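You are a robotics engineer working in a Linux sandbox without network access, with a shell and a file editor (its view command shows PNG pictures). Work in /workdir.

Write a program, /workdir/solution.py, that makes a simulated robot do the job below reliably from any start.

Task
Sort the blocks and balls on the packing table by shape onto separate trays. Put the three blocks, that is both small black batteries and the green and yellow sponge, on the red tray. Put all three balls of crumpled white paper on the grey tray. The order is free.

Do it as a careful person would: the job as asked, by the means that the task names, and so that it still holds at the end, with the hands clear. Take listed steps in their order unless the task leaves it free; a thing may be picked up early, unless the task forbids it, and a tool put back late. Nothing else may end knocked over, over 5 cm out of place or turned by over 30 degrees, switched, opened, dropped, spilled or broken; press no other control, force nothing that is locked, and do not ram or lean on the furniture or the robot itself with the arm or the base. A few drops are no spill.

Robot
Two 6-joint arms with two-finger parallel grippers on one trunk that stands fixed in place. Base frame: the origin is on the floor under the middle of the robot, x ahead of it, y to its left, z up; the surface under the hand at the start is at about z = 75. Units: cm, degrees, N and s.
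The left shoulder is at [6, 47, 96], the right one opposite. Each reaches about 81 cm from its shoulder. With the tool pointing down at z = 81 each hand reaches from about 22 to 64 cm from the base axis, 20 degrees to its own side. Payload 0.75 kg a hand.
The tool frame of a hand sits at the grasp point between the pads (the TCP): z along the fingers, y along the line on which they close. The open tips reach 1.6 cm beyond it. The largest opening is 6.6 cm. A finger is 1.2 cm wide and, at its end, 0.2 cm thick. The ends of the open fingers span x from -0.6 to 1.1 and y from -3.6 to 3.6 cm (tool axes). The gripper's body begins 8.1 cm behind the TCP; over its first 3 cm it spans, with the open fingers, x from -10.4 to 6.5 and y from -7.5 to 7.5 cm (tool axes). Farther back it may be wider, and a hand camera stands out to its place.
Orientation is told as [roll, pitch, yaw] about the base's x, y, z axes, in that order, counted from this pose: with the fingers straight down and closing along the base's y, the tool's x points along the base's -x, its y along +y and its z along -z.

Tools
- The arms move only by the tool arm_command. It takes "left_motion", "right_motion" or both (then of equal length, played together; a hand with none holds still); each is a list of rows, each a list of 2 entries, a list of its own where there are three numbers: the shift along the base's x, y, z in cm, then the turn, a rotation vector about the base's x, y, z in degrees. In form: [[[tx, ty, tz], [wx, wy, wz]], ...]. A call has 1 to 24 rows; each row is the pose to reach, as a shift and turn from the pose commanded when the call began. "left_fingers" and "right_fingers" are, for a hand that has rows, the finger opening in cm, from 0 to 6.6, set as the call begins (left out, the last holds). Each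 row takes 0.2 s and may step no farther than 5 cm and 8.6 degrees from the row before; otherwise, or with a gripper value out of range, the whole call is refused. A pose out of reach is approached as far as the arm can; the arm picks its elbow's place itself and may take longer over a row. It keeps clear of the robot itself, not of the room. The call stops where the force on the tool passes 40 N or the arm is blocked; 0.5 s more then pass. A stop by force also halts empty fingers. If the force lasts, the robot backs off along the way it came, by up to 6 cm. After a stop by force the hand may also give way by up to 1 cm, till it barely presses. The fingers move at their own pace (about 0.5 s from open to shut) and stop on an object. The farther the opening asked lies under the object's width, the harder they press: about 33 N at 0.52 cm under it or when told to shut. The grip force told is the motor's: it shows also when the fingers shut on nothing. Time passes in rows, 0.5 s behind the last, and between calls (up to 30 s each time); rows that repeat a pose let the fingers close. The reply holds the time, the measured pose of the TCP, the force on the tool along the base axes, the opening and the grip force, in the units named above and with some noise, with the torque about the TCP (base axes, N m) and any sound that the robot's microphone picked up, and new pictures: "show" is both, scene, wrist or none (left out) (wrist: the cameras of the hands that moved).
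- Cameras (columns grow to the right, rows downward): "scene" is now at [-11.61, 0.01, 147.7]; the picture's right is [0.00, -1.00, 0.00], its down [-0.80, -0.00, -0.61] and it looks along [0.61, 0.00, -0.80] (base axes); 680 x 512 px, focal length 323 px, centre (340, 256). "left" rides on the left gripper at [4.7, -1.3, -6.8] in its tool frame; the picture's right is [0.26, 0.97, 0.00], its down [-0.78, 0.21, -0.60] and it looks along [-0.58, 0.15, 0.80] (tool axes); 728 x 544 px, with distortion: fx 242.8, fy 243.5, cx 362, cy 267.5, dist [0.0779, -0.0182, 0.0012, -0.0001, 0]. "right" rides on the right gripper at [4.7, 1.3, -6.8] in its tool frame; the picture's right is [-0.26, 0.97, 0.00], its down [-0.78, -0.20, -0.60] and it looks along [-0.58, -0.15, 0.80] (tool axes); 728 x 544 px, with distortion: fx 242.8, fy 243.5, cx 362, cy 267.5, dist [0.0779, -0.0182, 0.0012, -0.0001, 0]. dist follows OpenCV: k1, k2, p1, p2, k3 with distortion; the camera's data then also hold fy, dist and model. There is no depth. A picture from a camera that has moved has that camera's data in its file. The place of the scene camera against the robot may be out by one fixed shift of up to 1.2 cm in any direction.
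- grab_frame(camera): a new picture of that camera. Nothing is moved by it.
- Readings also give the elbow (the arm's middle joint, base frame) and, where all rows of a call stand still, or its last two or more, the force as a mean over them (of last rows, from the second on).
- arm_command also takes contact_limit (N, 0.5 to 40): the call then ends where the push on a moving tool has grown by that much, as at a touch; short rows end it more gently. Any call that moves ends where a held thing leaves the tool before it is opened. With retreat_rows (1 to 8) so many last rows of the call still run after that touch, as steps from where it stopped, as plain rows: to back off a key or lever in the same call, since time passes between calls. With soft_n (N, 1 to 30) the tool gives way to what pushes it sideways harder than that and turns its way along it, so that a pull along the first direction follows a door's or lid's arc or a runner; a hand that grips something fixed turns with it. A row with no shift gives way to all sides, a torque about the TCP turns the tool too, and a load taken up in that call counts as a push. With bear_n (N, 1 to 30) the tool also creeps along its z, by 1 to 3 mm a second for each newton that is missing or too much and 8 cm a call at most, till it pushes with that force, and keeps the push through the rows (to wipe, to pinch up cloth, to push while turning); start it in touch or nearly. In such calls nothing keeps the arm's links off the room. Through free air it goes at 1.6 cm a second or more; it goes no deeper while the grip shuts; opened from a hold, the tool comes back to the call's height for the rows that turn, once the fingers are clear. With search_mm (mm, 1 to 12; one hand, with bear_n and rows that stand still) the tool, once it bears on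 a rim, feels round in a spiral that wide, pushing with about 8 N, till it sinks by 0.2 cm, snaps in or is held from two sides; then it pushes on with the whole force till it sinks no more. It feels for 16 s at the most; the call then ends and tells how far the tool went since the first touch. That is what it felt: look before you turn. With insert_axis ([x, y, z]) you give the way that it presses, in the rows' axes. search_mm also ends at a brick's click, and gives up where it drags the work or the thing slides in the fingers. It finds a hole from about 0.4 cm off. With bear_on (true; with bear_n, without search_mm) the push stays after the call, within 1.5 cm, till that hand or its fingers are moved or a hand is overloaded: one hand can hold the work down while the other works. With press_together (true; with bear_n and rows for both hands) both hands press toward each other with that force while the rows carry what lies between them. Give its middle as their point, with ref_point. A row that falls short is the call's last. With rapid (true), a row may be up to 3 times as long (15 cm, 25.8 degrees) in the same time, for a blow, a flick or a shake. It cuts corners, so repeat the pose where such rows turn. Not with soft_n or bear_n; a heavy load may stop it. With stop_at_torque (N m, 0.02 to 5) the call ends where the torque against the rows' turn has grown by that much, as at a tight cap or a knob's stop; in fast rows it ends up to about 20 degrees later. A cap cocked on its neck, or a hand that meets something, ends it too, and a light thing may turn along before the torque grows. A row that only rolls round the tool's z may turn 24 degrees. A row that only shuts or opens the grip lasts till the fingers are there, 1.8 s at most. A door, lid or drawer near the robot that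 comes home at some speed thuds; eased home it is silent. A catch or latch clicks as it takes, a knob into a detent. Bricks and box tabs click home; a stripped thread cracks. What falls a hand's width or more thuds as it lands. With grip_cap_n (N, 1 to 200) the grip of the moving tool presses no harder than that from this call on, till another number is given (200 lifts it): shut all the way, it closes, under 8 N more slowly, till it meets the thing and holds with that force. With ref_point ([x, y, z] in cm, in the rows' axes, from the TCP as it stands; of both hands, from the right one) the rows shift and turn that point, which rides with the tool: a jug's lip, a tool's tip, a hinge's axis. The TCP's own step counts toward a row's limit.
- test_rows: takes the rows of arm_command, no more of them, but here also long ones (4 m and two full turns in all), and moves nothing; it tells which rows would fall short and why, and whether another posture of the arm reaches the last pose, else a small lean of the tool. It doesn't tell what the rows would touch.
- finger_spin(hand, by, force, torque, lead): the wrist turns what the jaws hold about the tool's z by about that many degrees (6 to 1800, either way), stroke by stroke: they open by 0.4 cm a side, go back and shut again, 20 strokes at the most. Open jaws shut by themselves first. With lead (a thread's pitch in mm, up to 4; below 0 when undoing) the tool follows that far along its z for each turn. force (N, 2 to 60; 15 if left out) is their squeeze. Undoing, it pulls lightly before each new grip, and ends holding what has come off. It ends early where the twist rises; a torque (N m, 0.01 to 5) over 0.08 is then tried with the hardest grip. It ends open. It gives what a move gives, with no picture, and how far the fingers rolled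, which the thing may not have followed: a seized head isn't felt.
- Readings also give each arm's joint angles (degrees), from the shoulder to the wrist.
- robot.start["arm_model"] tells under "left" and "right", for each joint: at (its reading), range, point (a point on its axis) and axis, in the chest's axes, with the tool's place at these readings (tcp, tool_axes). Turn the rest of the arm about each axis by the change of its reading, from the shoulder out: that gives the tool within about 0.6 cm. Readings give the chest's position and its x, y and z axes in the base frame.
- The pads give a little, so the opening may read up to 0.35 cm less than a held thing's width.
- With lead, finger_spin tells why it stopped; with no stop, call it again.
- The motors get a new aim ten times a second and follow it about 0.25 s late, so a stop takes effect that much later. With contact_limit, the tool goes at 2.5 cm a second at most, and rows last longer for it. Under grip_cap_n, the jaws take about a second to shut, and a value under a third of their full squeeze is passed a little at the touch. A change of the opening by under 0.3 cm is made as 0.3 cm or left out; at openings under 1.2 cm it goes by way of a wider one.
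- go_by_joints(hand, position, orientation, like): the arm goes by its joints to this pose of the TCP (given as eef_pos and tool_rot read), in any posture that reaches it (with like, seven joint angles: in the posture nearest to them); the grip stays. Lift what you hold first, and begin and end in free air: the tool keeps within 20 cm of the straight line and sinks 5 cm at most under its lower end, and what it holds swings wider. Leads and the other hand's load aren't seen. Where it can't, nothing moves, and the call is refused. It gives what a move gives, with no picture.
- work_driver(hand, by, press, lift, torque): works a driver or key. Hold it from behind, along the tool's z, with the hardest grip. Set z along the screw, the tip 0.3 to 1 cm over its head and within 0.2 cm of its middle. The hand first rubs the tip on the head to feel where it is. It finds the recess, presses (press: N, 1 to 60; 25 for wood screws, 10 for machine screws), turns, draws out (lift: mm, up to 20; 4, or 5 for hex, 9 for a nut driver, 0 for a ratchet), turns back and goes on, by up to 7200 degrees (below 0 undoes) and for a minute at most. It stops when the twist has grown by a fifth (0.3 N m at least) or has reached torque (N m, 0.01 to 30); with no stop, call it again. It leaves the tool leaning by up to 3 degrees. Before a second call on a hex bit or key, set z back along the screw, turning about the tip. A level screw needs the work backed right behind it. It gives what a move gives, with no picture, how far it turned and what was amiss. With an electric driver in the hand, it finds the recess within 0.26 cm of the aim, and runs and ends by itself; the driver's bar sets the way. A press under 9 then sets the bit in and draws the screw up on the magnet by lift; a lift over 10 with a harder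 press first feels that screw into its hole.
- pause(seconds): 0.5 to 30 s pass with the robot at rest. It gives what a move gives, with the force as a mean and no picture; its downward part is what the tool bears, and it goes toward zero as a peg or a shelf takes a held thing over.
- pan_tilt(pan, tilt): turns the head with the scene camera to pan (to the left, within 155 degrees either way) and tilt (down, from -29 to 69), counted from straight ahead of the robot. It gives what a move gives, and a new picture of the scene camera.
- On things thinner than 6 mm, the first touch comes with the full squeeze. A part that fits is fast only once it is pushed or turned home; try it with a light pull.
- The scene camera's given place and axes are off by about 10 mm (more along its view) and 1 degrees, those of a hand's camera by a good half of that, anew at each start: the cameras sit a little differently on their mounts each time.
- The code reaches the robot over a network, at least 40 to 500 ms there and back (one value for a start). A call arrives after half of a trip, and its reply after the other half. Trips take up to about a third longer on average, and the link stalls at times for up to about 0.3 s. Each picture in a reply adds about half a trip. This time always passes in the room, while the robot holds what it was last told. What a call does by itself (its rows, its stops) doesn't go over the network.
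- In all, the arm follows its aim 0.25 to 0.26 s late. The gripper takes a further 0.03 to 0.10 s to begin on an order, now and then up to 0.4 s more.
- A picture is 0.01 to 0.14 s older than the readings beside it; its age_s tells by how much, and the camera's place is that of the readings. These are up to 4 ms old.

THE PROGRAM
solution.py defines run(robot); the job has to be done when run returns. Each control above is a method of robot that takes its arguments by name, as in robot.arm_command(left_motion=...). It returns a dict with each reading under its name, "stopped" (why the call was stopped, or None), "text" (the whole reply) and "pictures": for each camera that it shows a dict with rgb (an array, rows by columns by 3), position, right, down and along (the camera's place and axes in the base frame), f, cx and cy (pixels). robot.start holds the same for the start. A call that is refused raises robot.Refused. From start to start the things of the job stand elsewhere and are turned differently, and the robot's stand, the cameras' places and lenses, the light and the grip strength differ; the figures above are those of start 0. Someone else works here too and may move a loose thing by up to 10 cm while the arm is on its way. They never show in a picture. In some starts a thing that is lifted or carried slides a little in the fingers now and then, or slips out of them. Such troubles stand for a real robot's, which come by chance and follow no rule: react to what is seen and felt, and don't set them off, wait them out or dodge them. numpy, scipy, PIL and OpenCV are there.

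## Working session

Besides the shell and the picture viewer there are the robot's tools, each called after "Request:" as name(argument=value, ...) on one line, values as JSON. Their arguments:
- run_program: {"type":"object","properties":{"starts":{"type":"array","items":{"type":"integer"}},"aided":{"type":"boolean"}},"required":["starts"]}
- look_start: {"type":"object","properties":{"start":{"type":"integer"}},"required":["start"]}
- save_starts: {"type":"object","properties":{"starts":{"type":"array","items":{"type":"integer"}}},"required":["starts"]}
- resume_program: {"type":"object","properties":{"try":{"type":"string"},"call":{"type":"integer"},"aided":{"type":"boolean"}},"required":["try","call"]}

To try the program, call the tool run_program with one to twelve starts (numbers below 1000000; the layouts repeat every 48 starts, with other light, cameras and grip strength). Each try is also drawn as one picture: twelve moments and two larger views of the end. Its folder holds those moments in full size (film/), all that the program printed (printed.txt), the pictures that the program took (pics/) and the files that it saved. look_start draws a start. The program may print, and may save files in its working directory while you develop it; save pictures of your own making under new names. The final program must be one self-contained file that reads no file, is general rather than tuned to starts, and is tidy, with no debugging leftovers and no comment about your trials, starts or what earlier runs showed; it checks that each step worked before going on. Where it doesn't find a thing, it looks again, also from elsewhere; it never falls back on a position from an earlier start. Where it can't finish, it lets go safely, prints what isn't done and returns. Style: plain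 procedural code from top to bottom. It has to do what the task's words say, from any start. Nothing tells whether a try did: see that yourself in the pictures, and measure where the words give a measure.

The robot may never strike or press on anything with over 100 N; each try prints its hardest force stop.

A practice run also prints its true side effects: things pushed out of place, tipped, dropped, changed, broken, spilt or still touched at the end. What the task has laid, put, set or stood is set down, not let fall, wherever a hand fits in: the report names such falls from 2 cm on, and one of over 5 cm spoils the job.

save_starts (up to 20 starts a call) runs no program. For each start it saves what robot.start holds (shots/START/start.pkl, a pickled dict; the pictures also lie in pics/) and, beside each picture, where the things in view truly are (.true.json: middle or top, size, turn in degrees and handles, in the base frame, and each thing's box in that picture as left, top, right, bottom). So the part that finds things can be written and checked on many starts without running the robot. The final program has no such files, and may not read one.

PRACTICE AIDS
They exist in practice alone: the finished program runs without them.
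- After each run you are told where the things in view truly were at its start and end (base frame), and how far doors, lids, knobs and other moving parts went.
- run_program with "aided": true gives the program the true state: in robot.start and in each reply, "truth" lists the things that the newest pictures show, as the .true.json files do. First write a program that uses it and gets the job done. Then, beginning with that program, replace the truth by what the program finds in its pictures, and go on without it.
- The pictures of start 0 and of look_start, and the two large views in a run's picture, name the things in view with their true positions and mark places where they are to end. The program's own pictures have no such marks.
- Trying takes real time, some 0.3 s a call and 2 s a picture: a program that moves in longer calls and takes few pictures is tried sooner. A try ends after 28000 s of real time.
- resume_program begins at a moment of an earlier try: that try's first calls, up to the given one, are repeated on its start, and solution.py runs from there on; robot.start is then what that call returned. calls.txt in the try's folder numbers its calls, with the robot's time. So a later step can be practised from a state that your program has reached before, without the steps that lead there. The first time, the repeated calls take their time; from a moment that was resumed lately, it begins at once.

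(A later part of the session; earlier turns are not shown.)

```bash
cd /workdir && sed -n 420,850p solution.py
```

```text
    table = cv2.fillConvexPoly(np.zeros(wood.shape, np.uint8), cv2.convexHull(points[:, ::-1].astype(np.int32)), 1)
    return ~np.maximum.accumulate(table > 0) & (cells[..., 0] < DECK_EDGE + 10)


def table_front(cam):
    """The x from which on the scene camera sees the table."""
    cells = grid(DECK_EDGE, DECK_EDGE + 15, -40, 40, 0.25)
    wood = wood_colour(top_view(cam, cam["colours"], cells, TABLE))
    return cells[np.argmax(wood.mean(1) > 0.4), 0, 0]


def same_place(thing, others, within=4.0):
    """The nearest of the others, if it lies at the thing's place."""
    near = [(np.linalg.norm(other["at"] - thing["at"]), i) for i, other in enumerate(others)]
    return others[min(near)[1]] if near and min(near)[0] < within else None


def find_things(cam, cells, trays, known=()):
    """The things that a camera shows within the cells."""
    cell, level = cell_size(cells), 78.0
    colours = top_view(cam, cam["colours"], cells, level)
    warm, green, light = np.moveaxis(colours, -1, 0)
    clear = top_view(cam, cam["clear"], cells, level) > 0.99
    for box in robot_boxes():
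        if box["top"] < cam["at"][2] - 2:
            clear &= cover(cam, cells, level, body_of(box)[0]) == 0
    spongy = clear & (green > 0.13) & (light > -1.6)
    clear &= spongy | ~off_table(cells, clear & wood_colour(colours))
    pale = paleness(colours) > 0.26
    plain = clear & pale & ~spongy
    # The grey tray, and whatever else is plain and wider than any thing, is furniture.
    # Things on it or beside it stand out by their brightness.
    grey = trays["grey"]
    furniture = ndimage.distance_transform_edt(ndimage.binary_fill_holes(plain)) * cell > 4.3
    furniture = (ndimage.distance_transform_edt(~furniture) * cell < 5.3) & furniture.any()
    furniture |= cover(cam, cells, level, body_of({**grey, "size": np.add(grey["size"], 2)})[0]) > 0
    shade = np.clip(128 + 40 * np.where(clear, light, 0), 0, 255).astype(np.uint8)
    base = np.maximum(cv2.medianBlur(shade, 2 * int(8 / cell) + 1), ndimage.grey_opening(shade, int(7 / cell)))
    contrast = (shade - base.astype(float)) / 40
    plain &= ~furniture | (contrast > 0.18) | (contrast < -1.2)
    things = []
    for mask, kinds, prior in ((spongy, ["sponge", "sponge on edge"], ()),
                               (plain, ["battery", "long ball", "ball"], known)):
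        solid = ndimage.binary_fill_holes(morph(mask, cv2.MORPH_CLOSE, disc(0.25 / cell)))
        for blob in separate(morph(solid, cv2.MORPH_OPEN, disc(0.7 / cell)), cell):
            place = cells[blob].mean(0)
            distinct = tray_under(place, trays) and (mask is spongy or np.percentile(np.abs(contrast[blob]), 80) > 0.38)
            shadow = np.median(warm[blob]) > 0.35
            if in_work_area(place, trays) and not shadow and (furniture[blob].mean() < 0.6 or distinct):
                ground = clear & ~solid & (bool(distinct) | ~(furniture & pale))
                things.append(identify(cam, cells, level, blob, colours, ground, kinds, prior))
    things = sorted(filter(None, things), key=lambda thing: -thing["sure"])
    return [thing for i, thing in enumerate(things) if not same_place(thing, things[:i], 2.5)]


def tray_under(xy, trays):
    """The name of the tray that a place lies in, or None."""
    return next((name for name, tray in trays.items() if box_distance(xy, tray) < -1.5), None)


def stock_front(trays):
    """Where the stock begins that stands to the right of the trays."""
    return trays["grey"]["at"][0] - 7.5


def in_work_area(xy, trays):
    """Whether a place is in a tray or on the free table before the trays and what stands beside them."""
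    grey = trays["grey"]
    front = grey["at"][0] - grey["size"][0] / 2 + 0.5 if xy[1] > grey["at"][1] - 12 else stock_front(trays)
    return (DECK_EDGE < xy[0] < front and abs(xy[1]) < 58) or tray_under(xy, trays) is not None


def find_overhangs(cam, tray):
    """Boxes round whatever reaches over the tray's rim from outside."""
    cell, z = 0.4, tray["top"] + 0.8
    x, y = tray["at"]
    cells = grid(x - 24, x + 24, y - 22, y + 22, cell)
    warm, _, light = np.moveaxis(top_view(cam, cam["colours"], cells, z), -1, 0)
    depth = -box_distance(cells, tray)
    labels, count = ndimage.label(morph((warm < -0.2) & (light > 0.55) & (depth > -4), cv2.MORPH_OPEN, disc(1)))
    boxes = []
    for blob in (labels == i for i in range(1, count + 1)):
        if depth[blob].max() > 0.8 and depth[blob].min() < -3 and blob.sum() * cell ** 2 > 40:
            middle, yaw, length, width = measure(cells[blob])
            boxes.append(make_box(middle, yaw, (length, width), z + 0.2))
    return boxes


# ---------------------------------------------------------------- planning
# The tool's turn is [yaw, lean, roll]. Leaning, the fingers point out along the yaw;
# rolling, the left finger rises. All functions here also take arrays of poses.

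def wrap(angle, period=360.0):
    return (angle + period / 2) % period - period / 2


def make_turn(yaw, lean, roll=0.0):
    return np.stack(np.broadcast_arrays(yaw, lean, roll), -1).astype(float)


def tool_axes(turn):
    """The tool's axes as the columns of a matrix."""
    along, across = (at_height(axis, 0.0) for axis in heading(turn[..., 0]))
    lean, roll = np.radians(turn[..., 1:2]), np.radians(turn[..., 2:3])
    across, up = np.cos(roll) * across + np.sin(roll) * UP, np.cos(roll) * UP - np.sin(roll) * across
    fingers = np.sin(lean) * along - np.cos(lean) * up
    return np.stack([np.cross(across, fingers), across, fingers], -1)


def backed_off(tcp, turn, distance):
    return tcp - distance * tool_axes(turn)[..., 2]


def bearing(hand, xy):
    """The yaw in which a place lies from a hand's shoulder."""
    offset = np.asarray(xy)[..., :2] - SHOULDER[:2] * [1, HANDS[hand]]
    return np.degrees(np.arctan2(offset[..., 1], offset[..., 0]))


def strain(hand, tcp, turn):
    """The cost of a pose to the arm, infinite near its joints' limits. A stretched arm costs, as the
    friction in its elbow then reads as a force large enough to stop it."""
    fingers = tool_axes(turn)[..., 2]
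    wrist = tcp - WRIST * fingers
    offset = wrist - SHOULDER * [1, HANDS[hand], 1]
    span = np.linalg.norm(offset, axis=-1)
    slope = (np.arcsin(offset[..., 2] / span) - np.arccos(np.minimum(span / ARM_LENGTH, 1)))[..., None]
    forearm = np.cos(slope) * at_height(heading(bearing(hand, wrist))[0], 0.0) + np.sin(slope) * UP
    bend = np.degrees(np.arccos(np.clip((forearm * fingers).sum(-1), -1, 1)))
    twist = wrap(turn[..., 0] - bearing(hand, wrist))
    fits = (span < REACH) & (span > 16) & (bend > 18) & (bend < 118) & (np.abs(twist) < 150)
    return np.where(fits, (np.maximum(span - EASY_REACH, 0) / 1.5) ** 2, np.inf)


def clearance(points, boxes):
    """The least distance of a set of points (..., n, 3) from the boxes."""
    least = 10.0
    for box in boxes:
        aside, above = box_distance(points[..., :2], box), points[..., 2] - box["top"]
        gap = np.hypot(np.maximum(aside, 0), np.maximum(above, 0)) + np.minimum(np.maximum(aside, above), 0)
        least = np.minimum(least, gap.min(-1))
    return least


def gap_between(first, second):
    """The gap between two boxes on the table, below zero where they overlap."""
    offset = second["at"] - first["at"]
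    direct = offset / (np.linalg.norm(offset, axis=-1, keepdims=True) + 1e-9)

    def extent(box, way):
        return box["round"] + sum(np.abs((way * axis).sum(-1)) * (size / 2 - box["round"])
                                  for axis, size in zip(heading(box["yaw"]), box["size"]))

    return np.max([np.abs((offset * way).sum(-1)) - extent(first, way) - extent(second, way)
                   for way in (direct, *heading(first["yaw"]), *heading(second["yaw"]))], 0)


def crowding(gap, wanted):
    """The cost of having less room than wanted."""
    return 4 * np.maximum(wanted - gap, 0) ** 2 + 12 * np.maximum(0.5 - gap, 0)


def finger_points(opening):
    return np.vstack([(FINGER + [0, opening / 2, 0]) * [1, side, 1] for side in (1, -1)])


def placed(points, tcp, turn):
    return tcp[..., None, :] + points @ np.swapaxes(tool_axes(turn), -1, -2)


def narrow_opening(kind):
    return min(OPEN, KINDS[kind]["size"][1] + 1.5)


def robot_boxes():
    """The robot's deck and the bases of its arms."""
    bases = [make_box(SHOULDER[:2] * [1, side], 0.0, (17, 17), 100.0) for side in HANDS.values()]
    return bases + [make_box([DECK_EDGE - 20, 0], 0.0, (40, 200), DECK_TOP)]


def fixed_boxes(trays):
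    """The trays' walls, the stock that stands to the right of the trays, and the scale to their left."""
    boxes = []
    for tray in trays.values():
        (length, width), (along, across) = tray["size"], heading(tray["yaw"])
        for offset, size in ((along * (length / 2 - 0.2), (0.4, width)), (across * (width / 2 - 0.2), (length, 0.4))):
            boxes += [make_box(tray["at"] + side * offset, tray["yaw"], size, tray["top"]) for side in (1, -1)]
    right = trays["red"]["at"][1] - trays["red"]["size"][1] / 2
    return boxes + [make_box([stock_front(trays) + 20, right - 21], 0.0, (40, 40), 81.0),
                    make_box(trays["grey"]["at"] + [8.5, 40], 0.0, (40, 40), 77.0)]


def short_of(xy, yaw, offset):
    return xy - offset * heading(yaw)[0]


def grip_point(xy, turn, offset):
    """Where the TCP goes to grip a thing, with the lower fingertip just clear of the table."""
    pads = at_height(short_of(xy, turn[..., 0], offset), GRIP_HEIGHT - 0.6)
    return backed_off(pads, turn, 0.6 + np.abs(turn[..., 2:]) / 32)


def grip_cost(hand, offset, kind, xy, turn, boxes):
    """The cost of getting the fingers round a thing and lifting it. With an offset, they slide in from its end."""
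    tcp = grip_point(xy, turn, offset)
    path = [backed_off(tcp, turn, back) for back in (0, LOOK_BACK / 3, LOOK_BACK)]
    if offset:
        path += [grip_point(xy, turn, np.sign(offset) * share * RUN_UP) for share in (0.65, 1)]
    fingers, body = (np.min([clearance(placed(points, place, turn), boxes) for place in path], 0)
                     for points in (finger_points(narrow_opening(kind)), BODY))
    path.append(at_height(tcp[..., :2], CARRY_HEIGHT))
    return crowding(fingers, 1.1) + crowding(body, 1.5) + np.max([strain(hand, place, turn) for place in path], 0)


def grip_options(hand, offset, thing, boxes):
    """For each lean, the best turn to grip a thing with and its cost. A roll lifts a finger
    clear of what stands beside the thing. A way that failed there before costs more, and so does
    sliding in where that may shove the thing toward the table's front edge."""
    kind = thing["kind"]
    yaws = thing["yaw"] + np.arange(0, 360, 15 if kind == "ball" else 180)
    rolls = (0,) if kind == "sponge" else (-20, -10, 0, 10, 20)
    turn = make_turn(*np.meshgrid(yaws, LEANS, rolls)).reshape(len(LEANS), -1, 3)
    yaw, lean, roll = np.moveaxis(turn, -1, 0)
    cost = (lean / 22) ** 2 + (roll / 11) ** 2 + 0.6 * (wrap(yaw - bearing(hand, thing["at"])) / 120) ** 2
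    cost += 0.15 * np.sin(np.radians(yaw - thing["yaw"])) ** 2
    cost += (offset < 0) * (1.5 + (np.maximum(lean, 0) / 8) ** 2)
    if offset:
        cost += crowding(thing["at"][0] + np.sign(offset) * SHOVE * np.cos(np.radians(yaw)) - thing["edge"], 4.0)
    for tried_hand, tried_turn, extra in thing["tried"]:
        cost += (tried_hand == hand) * extra * np.exp(-((wrap(turn - tried_turn) / [40, 20, 10]) ** 2).sum(-1))
    cost += grip_cost(hand, offset, kind, thing["at"], turn, boxes)
    return cost.min(1), turn[np.arange(len(LEANS)), cost.argmin(1)]


def put_options(hand, offset, kind, spots, yaws, boxes, room):
    """The ways to set a thing down on the spots, each with the lean that suits it best.
    Returns places, turns and costs."""
    xy, yaw = np.repeat(spots, len(yaws), 0), np.tile(np.array(yaws, float), len(spots))
    gap = np.min([gap_between({**KINDS[kind], "at": xy, "yaw": yaw}, box) for box in boxes], 0)
    xy, yaw, gap = xy[gap > 0.4], yaw[gap > 0.4], gap[gap > 0.4]
    leans = LEANS[LEANS >= 0]
    cost = strain(hand, at_height(short_of(xy, yaw, offset), CARRY_HEIGHT)[:, None], make_turn(yaw[:, None], leans))
    cost += (leans / 22) ** 2 + (leans / 34) ** 8
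    turn, cost = make_turn(yaw, leans[cost.argmin(1)]), cost.min(1)
    xy, turn, gap, cost = (a[np.isfinite(cost)] for a in (xy, turn, gap, cost))
    tcp = at_height(short_of(xy, turn[:, 0], offset), GRIP_HEIGHT + TRAY_FLOOR)
    cost += 0.6 * crowding(gap, room) + (wrap(turn[:, 0] - bearing(hand, xy)) / (22 if kind == "sponge" else 160)) ** 2
    cost += 0.6 * crowding(clearance(placed(finger_points(narrow_opening(kind)), tcp, turn), boxes), 1.2)
    cost += crowding(clearance(placed(BODY, tcp, turn), boxes), 1.3)
    return xy, turn, cost


def tray_options(hand, offset, thing, view):
    """The ways to set a thing down in its tray."""
    tray = view["trays"][thing["tray"]]
    length, width = tray["size"]
    local = grid(-length / 2 + 3, 6, -width / 2 + 3, width / 2 - 2.9, 0.7).reshape(-1, 2)
    boxes = view["fixed"] + view["done"] + [other for other in view["todo"] if tray_under(other["at"], view["trays"])]
    return put_options(hand, offset, thing["kind"], tray["at"] + local @ np.array(heading(tray["yaw"])),
                       tray["yaw"] - HANDS[hand] * np.arange(-15, 91, 15), boxes, 2.4)


def match_leans(kind, costs, put_lean):
    """A thing comes down tilted by the change of the lean. For each put, the cheapest grip."""
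    tilt = np.abs(put_lean[:, None] - LEANS)
    scale, most = (40, 40) if kind == "ball" else (11, 16)
    cost = np.where(tilt <= most, costs + (tilt / scale) ** 2, np.inf)
    return cost.min(1), cost.argmin(1)


def obstacles(view, thing, shift=0.0):
    """What stands round a thing, shifted as the thing's own place has been corrected, and the robot.
    A tray that the thing is not in counts as solid, lest its wall be gripped along with the thing."""
    others = view["fixed"] + [other for other in view["todo"] + view["done"] if other is not thing]
    others += [tray for tray in view["trays"].values() if box_distance(thing["at"], tray) > 0]
    return [{**box, "at": box["at"] + shift} for box in others] + robot_boxes()


def transfers(thing, offsets, view):
    """The cheapest ways for a thing into its tray, about one for each spot. Where "via" is set,
    the thing has to be laid out first, by that hand and with that offset."""
    kind, boxes = thing["kind"], obstacles(view, thing)
    grips = {grasp: grip_options(*grasp, thing, boxes) for grasp in itertools.product(HANDS, offsets)}
    via = min(grips, key=lambda grasp: grips[grasp][0].min())
    best = {}
    for (hand, offset), (costs, turns) in grips.items():
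        xy, turn, cost = tray_options(hand, offset, thing, view)
        direct, index = match_leans(kind, costs, turn[:, 1])
        relayed = match_leans(kind, (LEANS / 22) ** 2, turn[:, 1])[0] + grips[via][0].min()
        relayed += RELAY_COST * (1 + 3 * thing["relayed"] + 3 * (offset < 0) + (kind == "sponge"))
        total = cost + np.minimum(direct, relayed)
        for i in np.argsort(total)[:np.sum(total < TOO_COSTLY)]:
            best.setdefault((hand, offset, *np.round(xy[i] / 1.4), round(turn[i, 0] / 30)),
                            {"thing": thing, "hand": hand, "offset": offset, "cost": total[i], "floor": TRAY_FLOOR,
                             "via": via if relayed[i] < direct[i] else None, "delay": total[i] - cost[i],
                             "grip": turns[index[i]], "put": (xy[i], turn[i])})
    return sorted(best.values(), key=lambda way: way["cost"])[:260]


def hindrance(first, second):
    """For each pair of ways, the cost of how near the first's thing and fingers come to the second's thing."""
    (xy, turn), (other_xy, other_turn) = (map(np.array, zip(*(way["put"] for way in ways))) for ways in (first, second))
    kind, other = first[0]["thing"]["kind"], second[0]["thing"]
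    gap = gap_between({**KINDS[kind], "at": xy[:, None], "yaw": turn[:, :1]},
                      {**other, "at": other_xy, "yaw": other_turn[:, 0]})
    tcp = at_height(short_of(xy, turn[:, 0], np.array([[way["offset"]] for way in first])), GRIP_HEIGHT)
    fingers = placed(finger_points(narrow_opening(kind)), tcp, turn)
    room = clearance(fingers[:, None], [{**other, "at": other_xy[:, None], "yaw": other_turn[:, :1]}])
    return 0.6 * crowding(gap, 2.2) + 0.6 * crowding(room, 1.2) + TOO_COSTLY * (gap < 0.4)


def share_tray(options):
    """One way for each thing, such that all of them fit the tray together at the least cost.
    A way's "delay" grows with the trouble that taking it first would make."""
    count = len(options)
    total = np.zeros([1] * count, np.float32)
    for i, ways in enumerate(options):
        costs = np.array([way["cost"] for way in ways], np.float32)
        total = total + np.expand_dims(costs, [k for k in range(count) if k != i])
    for i, j in itertools.combinations(range(count), 2):
        pair = np.minimum(hindrance(options[i], options[j]), hindrance(options[j], options[i]).T).astype(np.float32)
        total += np.expand_dims(pair, [k for k in range(count) if k not in (i, j)])
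    chosen = [ways[i] for ways, i in zip(options, np.unravel_index(total.argmin(), total.shape))]
    for way, other in itertools.permutations(chosen, 2):
        way["delay"] += (hindrance([other], [way]) - hindrance([way], [other])).item()
    return chosen


def relay(way, boxes):
    """A transfer that lays the thing on free table, lined up for the hand that takes it on."""
    thing, (giver, offset), taker = way["thing"], way["via"], way["hand"]
    spots = grid(28, 43, -24, 25, 1.5).reshape(-1, 2)
    xy, turn, cost = put_options(giver, offset, thing["kind"], spots, np.arange(-180, 180, 15), boxes, 3.5)
    costs, turns = grip_options(giver, offset, thing, boxes)
    direct, index = match_leans(thing["kind"], costs, turn[:, 1])
    askew = wrap(turn[:, 0] - bearing(taker, xy), 180)
    next_turn = make_turn(bearing(taker, xy) + askew, max(way["put"][1][1] - 4, 0.0))
    cost += direct + (askew / 30) ** 2
    cost += sum(grip_cost(taker, way["offset"], thing["kind"], xy + [shift, 0], next_turn, boxes) for shift in (-1, 1))
    if not (cost < TOO_COSTLY).any():
        return None
    i = cost.argmin()
    return {"thing": thing, "hand": giver, "offset": offset, "cost": cost[i], "floor": 0.0, "via": way["via"],
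            "grip": turns[index[i]], "put": (xy[i], turn[i])}


def plan(view):
    """The next transfer, or None. Things that gave trouble come last. The sponge is taken
    by an end while that can be done, all else by its middle."""
    chosen = []
    for name in view["trays"]:
        options = []
        for thing in [thing for thing in view["todo"] if thing["tray"] == name][:PER_TRAY]:
            by_end = thing["kind"] == "sponge" and len(thing["tried"]) < TRIES - 2
            options.append(by_end and transfers(thing, (END_GRIP, -END_GRIP), view) or transfers(thing, (0,), view))
        if any(options):
            chosen += share_tray([ways for ways in options if ways])
    for way in sorted(chosen, key=lambda way: (len(way["thing"]["tried"]), way["delay"])):
        way = relay(way, obstacles(view, way["thing"])) if way["via"] else way
        if way:
            return way
    return None

# ---------------------------------------------------------------- moving
# "job" holds the robot, its last readings and what has been learnt about the cameras and things.

def pose_of(reply, hand):
    """A hand's place and its axes."""
    rotation = Rotation.from_euler("xyz", reply[hand + "_tool_rot"], degrees=True).as_matrix()
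    return np.array(reply[hand + "_eef_pos"], float), rotation @ DOWN


def position(job, hand):
    return pose_of(job["reply"], hand)[0]


def turn_of(job, hand):
    _, across, fingers = pose_of(job["reply"], hand)[1].T
    yaw = np.degrees(np.arctan2(-across[0], across[1]))
    return make_turn(yaw, *np.degrees(np.arcsin([fingers[:2] @ heading(yaw)[0], across[2]])))


def holds(job, hand):
    return job["grips"][hand] and job["reply"][hand + "_width"] > 1.0


def command(job, hand, rows, fingers=None, **options):
    """Plays rows and returns why they were stopped, if they were."""
    if fingers is not None:
        options[hand + "_fingers"] = float(fingers)
        job["grips"][hand] = fingers == 0
    job["reply"] = job["robot"].arm_command(**{hand + "_motion": rows}, **options)
    return job["reply"]["stopped"]


def move(job, hand, goal, turn, step=4.0, **options):
    """Goes straight to a pose, turning the way round that the wrist allows. The rows count from
    the commanded pose, so a move by the measured error also takes up the joints' lag."""
    start, ends = position(job, hand), np.array([turn_of(job, hand), turn])
    bearings = bearing(hand, [start, goal])
    ends[:, 0] = bearings + wrap(ends[:, 0] - bearings)
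    distance, angle = np.linalg.norm(goal - start), np.linalg.norm(ends[1] - ends[0])
    count = int(np.ceil(max(distance / step, angle / min(7.0, 5 * step), 1)))
    places = np.linspace(start, goal, count + 1)
    turns = Rotation.from_matrix(tool_axes(np.linspace(*ends, count + 1)))
    for first in range(0, count, 24):
        rows = [[(places[i] - places[first]).tolist(), (turns[i] * turns[first].inv()).as_rotvec(degrees=True).tolist()]
                for i in range(first + 1, min(first + 24, count) + 1)]
        stopped = command(job, hand, rows, **options)
        if stopped:
            return stopped
    return None


def settle(job, hand, goal, turn, across, tries):
    """Nudges the hand until it reads close to the pose, above all across the fingers.
    Friction swallows small nudges, so each aims a little beyond."""
    left = at_height(heading(turn[0])[1], 0.0)
    for _ in range(tries):
        error = goal - position(job, hand)
        if abs(error @ left) < across and np.linalg.norm(error) < 0.5:
            break
        stopped = move(job, hand, goal + 0.1 * np.sign(error @ left) * left, turn, 1.0)
        if stopped:
            return stopped
    return None


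def sink(job, hand, goal, turn, way=UP):
    """Lowers the hand along a way to the goal, a centimetre at a time, unless something bears it.
    Friction hides a touch in the force alone, so a hand that stalls tells it. Returns the height left."""
```

```bash
cd /workdir && sed -n 850,1265p solution.py
```

```text
    Friction hides a touch in the force alone, so a hand that stalls tells it. Returns the height left."""
    moving, stalls, held = False, 0, holds(job, hand)
    for _ in range(18):
        left = position(job, hand)[2] - goal[2]
        if left < 0.3 or holds(job, hand) != held:
            break
        asked = min(left, 1.0)
        stopped = move(job, hand, goal + (left - asked) * way / way[2], turn, 0.5)
        stalled = left - (position(job, hand)[2] - goal[2]) < 0.45 * asked
        stalls = stalls + 1 if stalled else 0
        borne = job["reply"][hand + "_wrist_force"][2] > (11 if stalled and moving else 20)
        if stopped or borne or stalls > (0 if moving and left < 1.0 else 3):
            break
        moving = moving or not stalled
    return position(job, hand)[2] - goal[2]


def set_fingers(job, hand, opening, rows=3, **options):
    command(job, hand, [[[0, 0, 0], [0, 0, 0]]] * rows, opening, **options)


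def open_wide(job, hand):
    """Fingers that open on the move or against a thing may stop short; a stroke at rest takes them all the way."""
    for opening in (OPEN - 0.8, OPEN):
        set_fingers(job, hand, opening)


def rise(job, hand, height, step=2.0):
    """Goes straight up to a height, if below it. The first centimetres of a command only undo the friction."""
    held = holds(job, hand)
    for _ in range(3):
        climb = height - position(job, hand)[2]
        count = int(np.ceil(climb / step))
        if climb < 1 or holds(job, hand) != held:
            break
        command(job, hand, [[[0, 0, climb * (i + 1) / count], [0, 0, 0]] for i in range(count)])


def park(job, hand):
    """Takes an empty hand up and aside, out of the scene camera's view of the work. A wrist that has
    flipped over on the way is turned back."""
    goal = np.array([33.0, 52.0 * HANDS[hand], 103.0])
    for _ in range(3):
        if np.linalg.norm(goal - position(job, hand)) < 5:
            break
        rise(job, hand, CARRY_HEIGHT + 2)
        here = position(job, hand)
        if here[0] > 42:
            move(job, hand, np.array([38.0, here[1] + 8 * HANDS[hand], 95.0]), make_turn(bearing(hand, here), 5.0))
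        move(job, hand, goal, make_turn(0.0, 0.0), fingers=OPEN)
    if abs(job["reply"][hand + "_joint angles"][4]) > 90:
        with contextlib.suppress(job["robot"].Refused):
            job["reply"] = job["robot"].go_by_joints(hand=hand, position=goal.tolist(), orientation=[0, 0, 0],
                                                     like=job["robot"].start[hand + "_joint angles"])


# ---------------------------------------------------------------- looking

def scene_shift(job):
    """From what the scene camera shows to where the hands find it, by all measurements so far."""
    return np.median(job["shifts"], 0) if job["shifts"] else np.zeros(2)


def scene_view(job):
    cam = camera_of(job["robot"].grab_frame(camera="scene")["pictures"]["scene"])
    cam["at"][:2] += scene_shift(job)
    return add_colours(cam, 0.7)


def hand_view(job, hand):
    """A picture by the camera of an empty hand, with the fingers masked. The first few tell how
    the camera sits. The hand creeps after a move, so its place is read anew from the camera's."""
    frames, opening = job["frames"][hand], job["reply"][hand + "_width"]
    tcp, axes = pose_of(job["robot"].start, hand)
    picture = job["robot"].grab_frame(camera=hand)["pictures"][hand]
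    if len(frames) < 5 and opening > OPEN - 0.03:
        frames.append(picture)
        job["mount"][hand] = fit_mount(frames, tcp, axes)
    then, now = (camera_of(shot, job["mount"][hand]) for shot in (frames[0], picture))
    job["reply"] = {**job["reply"], hand + "_eef_pos": now["at"] + then["axes"] @ (tcp - then["at"]) @ now["axes"]}
    return add_colours(now, 1.5, ~finger_mask(then, tcp, axes, opening))


def look_at(job, hand, xy, height):
    """Brings a hand as near over a place as it reaches with ease, and takes a picture."""
    yaw = bearing(hand, xy)
    poses = [(at_height(xy - short * heading(yaw)[0], height), make_turn(yaw, lean))
             for short in range(0, 50, 2) for lean in (0.0, 5.0, 10.0)]
    move(job, hand, *min(poses, key=lambda pose: max(strain(hand, *pose), 0.5)))
    return hand_view(job, hand)


def near_corner(tray, side):
    return tray["at"] + np.multiply(tray["size"], [-0.5, side / 2]) @ np.array(heading(tray["yaw"]))


def align_scene(job, tray):
    """The scene camera is centimetres off. Each hand looks at its near corner of the red tray from
    close by, which tells the shift between what that camera shows and where the hands go."""
    shifts = []
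    for hand, side in HANDS.items():
        look_at(job, hand, near_corner(tray, side), 99.0)
        cam, seen = look_at(job, hand, near_corner(tray, side), 91.0), tray
        for _ in range(2):
            seen = fit_tray(cam, seen, near_corner(seen, side), 10.0)
        shift = near_corner(seen, side) - near_corner(tray, side)
        if seen["covered"] > max(40, 4 * seen["clash"]) and np.linalg.norm(shift) < 7:
            shifts.append(shift)
        park(job, hand)
    if not shifts or np.linalg.norm(shifts[0] - shifts[-1]) > 3:
        return False
    job["shifts"].append(np.mean(shifts, 0))
    job["known"] = [{**thing, "at": thing["at"] + scene_shift(job)} for thing in job["known"]]
    return True


def realign_scene(job, way, found):
    """Where a hand finds a thing tells the scene camera's shift anew, unless the thing has been moved.
    The place to put it follows."""
    error, before = found["at"] - way["thing"]["at"], scene_shift(job)
    if np.linalg.norm(error) < 3.5:
        job["shifts"].append(before + error)
        way["put"] = way["put"][0] + scene_shift(job) - before, way["put"][1]


def sort_out(job, trays, fixed, things):
    """Tells the things that are still to do from those that are done, and passes on what is known
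    of them. A thing that was set down in its tray counts even while it can't be made out there."""
    for thing in things:
        old = same_place(thing, job["known"]) or {**thing, "tried": [], "relayed": 0, "placed": False}
        thing.update({key: old[key] for key in ("tried", "relayed", "placed")}, edge=job["edge"],
                     sure=max(thing["sure"], old["sure"] * (old["kind"] == thing["kind"])))
    for name in trays:
        unseen = [old for old in job["known"] if old["placed"] and old["tray"] == name and not same_place(old, things)]
        things = things + unseen[:max(PER_TRAY - sum(thing["tray"] == name for thing in things), 0)]
    job["known"] = things
    view = {"trays": trays, "fixed": list(fixed), "todo": [], "done": []}
    for thing in things:
        done = tray_under(thing["at"], trays) == thing["tray"]
        view["done" if done else "todo" if len(thing["tried"]) < TRIES else "fixed"].append(thing)
    return view


def survey(job):
    """What the scene camera shows of the trays and things, or None if it finds no trays however it is turned."""
    for pan, tilt in ((None, None), (0, 46), (18, 50), (-18, 50), (0, 60)):
        if pan is not None:
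            job["reply"] = job["robot"].pan_tilt(pan=pan, tilt=tilt)
        cam = scene_view(job)
        trays = find_trays(cam)
        if trays:
            job["edge"] = table_front(cam)
            fixed = fixed_boxes(trays) + find_overhangs(cam, trays["red"]) + job["blocked"]
            return sort_out(job, trays, fixed, find_things(cam, grid(12, 90, -66, 66, 0.25), trays, job["known"]))
    return None


def search(job, view):
    """Looks over the table and the trays with the hands' cameras for things that the survey missed."""
    things = list(job["known"])
    for hand, side in HANDS.items():
        places = [np.array([x, side * y]) for x, y in ((42, 42), (27, 36), (26, 18), (26, 0), (38, 0), (40, 20))]
        for xy in places + [tray["at"] - [6, 0] for tray in view["trays"].values()]:
            cam = look_at(job, hand, xy, 97.0)
            x, y, _ = position(job, hand)
            for thing in find_things(cam, grid(x - 20, x + 25, y - 24, y + 24, 0.15), view["trays"], things):
                count = sum(other["tray"] == thing["tray"] and len(other.get("tried", [])) < TRIES for other in things)
                if count < PER_TRAY and thing["shown"] > 0.8 and not same_place(thing, things, 5.5):
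                    things.append(thing)
        park(job, hand)
    return sort_out(job, view["trays"], view["fixed"], things)


def sight(job, hand, thing, trays, within):
    """The thing as the hand's camera shows it now, or None if there is none at its place."""
    cam, (x, y) = hand_view(job, hand), thing["at"]
    if 0 < box_distance(thing["at"], trays["grey"]) < 10:
        trays = {**trays, "grey": fit_tray(cam, trays["grey"], thing["at"], 20.0, spare=6.5)}
    known = [thing] + [old for old in job["known"] if not same_place(old, [thing])]
    seen = find_things(cam, grid(x - 18, x + 18, y - 18, y + 18, 0.1), trays, known)
    seen = same_place(thing, [other for other in seen if other["shown"] > 0.5], within)
    if thing["kind"] == "sponge":
        guesses = [thing] + ([{**thing, **seen}] if seen and seen["kind"] == "sponge" else [])
        fits = [fit_sponge(cam, guess, guess["at"]) for guess in guesses]
        sponge = min(fits, key=lambda fit: fit["clash"] - fit["covered"])
        if sponge["covered"] > max(20, 4 * sponge["clash"]):
            return sponge
    return seen and {**thing, **seen}


# ---------------------------------------------------------------- handling

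def home_in(job, view, way):
    """Brings the open fingers right over the thing by the hand's camera, first from afar, then from close by.
    Returns the thing as seen and the turn to grip it with, or None if it is not as planned."""
    hand, offset, thing, turn = way["hand"], way["offset"], way["thing"], way["grip"]
    kind, seen, afar, opening = thing["kind"], thing, None, OPEN
    move(job, hand, backed_off(grip_point(thing["at"], turn, offset), turn, LOOK_BACK) + 3 * UP, turn, fingers=OPEN)
    for _ in range(6):
        tcp = grip_point(seen["at"], turn, offset)
        lowest = placed(finger_points(opening), tcp, turn)[:, 2].min()
        back = LOOK_BACK if afar is None else (thing["top"] + 1.3 - lowest) / -tool_axes(turn)[2, 2]
        goal = backed_off(tcp, turn, back)
        if move(job, hand, goal, turn, 1.5, fingers=opening) or settle(job, hand, goal, turn, 0.4, 2):
            return None
        before, seen = seen, sight(job, hand, seen, view["trays"], 5.0 + len(thing["tried"]))
        if seen is None or seen["kind"] != kind:
            thing.update(seen or {})
            return None
        twist = 0.0 if kind == "ball" else wrap(seen["yaw"] - turn[0], 180)
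        jump = np.linalg.norm(seen["at"] - before["at"])
        if afar is not None and jump < 1.8 and abs(twist) < 12:
            # The hand's true tilt differs from its reading, so the place drifts as the hand comes nearer.
            across = heading(turn[0])[1]
            drift = np.clip((seen["at"] - afar) @ across, -0.6, 0.6) * 2.5 / (LOOK_BACK - back)
            return {**seen, "at": seen["at"] + drift * across}, turn + [twist, 0, 0]
        shift = seen["at"] - thing["at"]
        boxes = obstacles(view, thing, shift if np.linalg.norm(shift) < 2 else 0.0)
        costs, turns = grip_options(hand, offset, {**seen, "tried": thing["tried"] + [(hand, turn, -1.0)]}, boxes)
        (cost,), (best,) = match_leans(kind, costs, way["put"][1][1:2])
        if cost > TOO_COSTLY:
            return None
        if np.abs(wrap(turns[best] - turn)).max() > 20 or (afar is not None and jump > 3):
            afar = None
            rise(job, hand, CARRY_HEIGHT)
        elif afar is None:
            afar = seen["at"]
        turn = turns[best]
        room = clearance(placed(finger_points(OPEN), grip_point(seen["at"], turn, offset), turn), boxes)
        opening = OPEN if room > 1.3 else narrow_opening(kind)
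    return None


def come_down(job, hand, thing, turn):
    """Lowers the open fingers round a thing. Returns the thing if they got down."""
    tcp, slant = grip_point(thing["at"], turn, 0), -tool_axes(turn)[:, 2]
    settle(job, hand, tcp + slant * (position(job, hand)[2] - 0.3 - tcp[2]) / slant[2], turn, 0.25, 4)
    return thing if sink(job, hand, tcp, turn, slant) < 0.9 else None


def slide_in(job, hand, sponge, turn, offset):
    """The sponge barely fits between the fingers and flips if one comes down on its edge, so their tips go down at
    its end and slide along its upper edges, a step for each picture. If they push it along, they back off and aim
    farther to the side that caught. Once astride, they sink. Returns the sponge as last seen if they got round it."""
    def grip_place(offset, lift=SKIM):
        misfit = np.clip(sponge["top"] - KINDS["sponge"]["top"], -1.2, 1.2)
        return grip_point(sponge["at"], turn, offset) + (lift + misfit) * UP

    way = np.sign(offset)
    entry = at_height(grip_place(way * RUN_UP)[:2], position(job, hand)[2] + 2.5)
    open_wide(job, hand)
    if move(job, hand, entry, turn, 1.5) or sink(job, hand, grip_place(way * RUN_UP), turn) > 0.9:
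        return None
    first, pushes, caught, astride, sides = sponge, 0, False, False, []
    aim = HANDS[hand] * (0.1 if way > 0 else -0.15)  # The camera looks from one side.
    for _ in range(50):
        before, sponge = sponge, fit_sponge(hand_view(job, hand), sponge, position(job, hand)[:2])
        turned = wrap(sponge["yaw"] - before["yaw"], 180)
        turn = turn + [wrap(sponge["yaw"] - turn[0], 180), 0, 0]
        inward, left = (way * at_height(axis, 0.0) for axis in heading(turn[0]))
        ahead, aside, below = np.array([inward, left, -UP]) @ (grip_place(0, 0.3) + aim * left - position(job, hand))
        pushed = not caught and ahead < 5.8 and (sponge["at"] - before["at"]) @ inward[:2] > 0.32
        pushes = pushes + 1 if pushed else 0
        if sponge["clash"] > 0.3 * sponge["covered"] or abs(turned) > 20:
            break
        if astride and ahead < SHALLOW_GRIP and below < 0.35:
            return sponge
        if np.linalg.norm(sponge["at"] - first["at"]) > SHOVE:
            break
        caught = pushes > (2 if ahead < SHALLOW_GRIP + 0.6 else 0)
        astride = not caught and ahead < SHALLOW_GRIP + (0.3 if pushed or astride else -0.2)
        if pushed:
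            sides.append(np.sign(4 * aside - turned))
            stride = 0.14 if caught and -sides[-1] not in sides else 0.07
            aim = np.clip(aim + sides[-1] * stride, -0.35, 0.35)
        next_ahead = RUN_UP - 0.8 if caught else max(ahead - 0.65, min(ahead, abs(offset)))
        goal = grip_place(way * next_ahead, 0.3 if astride else SKIM) + aim * left
        if move(job, hand, goal, turn, 0.6) or settle(job, hand, goal, turn, 0.4 if caught else 0.1, 8):
            break
    move(job, hand, position(job, hand) - 3 * inward, turn_of(job, hand), 0.6)
    return None


def take(job, view, way):
    """Gets the fingers round the thing, grips and lifts it. Returns the pose it was gripped in, or None."""
    hand, found = way["hand"], home_in(job, view, way)
    if not found:
        return None
    way["grip"] = found[1]
    realign_scene(job, way, found[0])
    seen = slide_in(job, hand, *found, way["offset"]) if way["offset"] else come_down(job, hand, *found)
    if not seen:
        return None
    set_fingers(job, hand, 0.0, 6, grip_cap_n=seen["force"])
    gripped = position(job, hand), turn_of(job, hand)
    if way["offset"]:
        way["offset"] = (seen["at"] - gripped[0][:2]) @ heading(gripped[1][0])[0]
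    if holds(job, hand):
        rise(job, hand, CARRY_HEIGHT, 1.5)
    return gripped if holds(job, hand) else None


def carry(job, hand, xy, turn, via_x):
    """Carries the held thing over a place, by way of the free table. Returns whether it got there."""
    stage = np.array([min(via_x, xy[0]), xy[1], CARRY_HEIGHT])
    for goal, step in ((stage, 3.0), (at_height(xy, CARRY_HEIGHT - 0.7), 2.0)):
        if holds(job, hand):
            move(job, hand, goal, turn, step)
    for _ in range(3):
        if not holds(job, hand) or np.linalg.norm(position(job, hand)[:2] - xy) < 1.0:
            break
        move(job, hand, goal, turn, 1.0)
    return holds(job, hand) and np.linalg.norm(position(job, hand)[:2] - xy) < 1.5


def let_go(job, hand, opening=OPEN):
    set_fingers(job, hand, min(OPEN, max(opening, job["reply"][hand + "_width"] + 1.2)))
    rise(job, hand, CARRY_HEIGHT, 1.0)


def leave_sponge(job, hand):
    """The open fingers are hardly wider than the sponge, so it would jam between them as they rise. They open
    a centimetre up, which lets it slide down to their tips, and once more a little higher in case it clings."""
    def creep_up(height):
        for _ in range(10):
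            climb = height - position(job, hand)[2]
            if climb < 0.35:
                break
            command(job, hand, [[[0, 0, min(climb, 0.8)], [0, 0, 0]]])

    rest = position(job, hand)[2]
    creep_up(rest + 1.15)
    set_fingers(job, hand, OPEN)
    creep_up(rest + 2.6)
    open_wide(job, hand)


def set_down(job, view, way, gripped):
    """Sets the held thing down at its place. If something is in the way there, the thing goes back
    to where it was taken. Returns whether it got to its place."""
    hand, thing, (xy, turn) = way["hand"], way["thing"], way["put"]
    xy, (was_at, was_turn) = short_of(xy, turn[0], way["offset"]), gripped
    rest = max(was_at[2] - TRAY_FLOOR * bool(tray_under(was_at[:2], view["trays"])), GRIP_HEIGHT) + way["floor"] + 0.1
    front = min(tray["at"][0] - tray["size"][0] / 2 for tray in view["trays"].values()) - 4
    there = (carry(job, hand, xy, turn, front if way["floor"] else np.inf)
             and sink(job, hand, at_height(xy, rest), turn) < 1.8 and holds(job, hand))
    if holds(job, hand) and not there:
        job["blocked"].append(make_box(xy, 0.0, (0.5, 0.5), TABLE + 1))
        rise(job, hand, CARRY_HEIGHT, 1.5)
        carry(job, hand, was_at[:2], was_turn, np.inf)
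        if holds(job, hand):
            sink(job, hand, was_at, was_turn)
    if thing["kind"] == "sponge" and holds(job, hand):
        leave_sponge(job, hand)
    let_go(job, hand, narrow_opening(thing["kind"]))
    return there


def transfer(job, view, way):
    """Takes one thing to its place, and notes how that went."""
    hand, thing = way["hand"], way["thing"]
    gripped = take(job, view, way)
    if gripped and set_down(job, view, way, gripped):
        thing.update(at=way["put"][0], yaw=way["put"][1][0], tried=[], sure=4.0,
                     placed=not way["via"] and thing["kind"] != "sponge", relayed=thing["relayed"] + bool(way["via"]))
    else:
        thing["tried"] = thing["tried"] + [(hand, way["grip"], 3.0)]
        if job["grips"][hand]:
            let_go(job, hand, narrow_opening(thing["kind"]))
    park(job, hand)


def lacking(view):
    """Words for what each tray still lacks."""
    counts = {name: PER_TRAY - sum(thing["tray"] == name for thing in view["done"]) for name in TRAYS}
    return [f"the {name} tray lacks {count} of its {PER_TRAY} things" for name, count in counts.items() if count > 0]


def sort_things(job):
    """Does the job. Returns words for what is left undone."""
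    for hand in HANDS:
        park(job, hand)
    job["reply"] = job["robot"].pan_tilt(pan=0, tilt=54)
    for _ in range(3):
        view = survey(job)
        if view is None or align_scene(job, view["trays"]["red"]):
            break
    for rounds_left in range(ROUNDS, -1, -1):
        view = survey(job)
        if view is None:
            return ["the trays were not found"]
        if lacking(view) and not view["todo"]:
            view = search(job, view)
        way = rounds_left and view["todo"] and plan(view)
        if not way:
            return lacking(view)
        transfer(job, view, way)


def run(robot):
    job = {"robot": robot, "reply": robot.start, "grips": dict.fromkeys(HANDS, False),
           "shifts": [], "mount": dict.fromkeys(HANDS, np.zeros(6)), "known": [], "blocked": [],
           "edge": DECK_EDGE, "frames": {hand: [robot.start["pictures"][hand]] for hand in HANDS}}
    try:
        undone = sort_things(job)
    except robot.Refused as refusal:
        undone = [f"the robot refused a move ({refusal})"]
        for hand in HANDS:
            if holds(job, hand):
                sink(job, hand, at_height(position(job, hand)[:2], GRIP_HEIGHT), turn_of(job, hand))
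                let_go(job, hand)
            park(job, hand)
    if undone:
        print("Not done: " + "; ".join(undone))
    else:
        print("Done: the blocks are on the red tray, the balls on the grey tray.")
```

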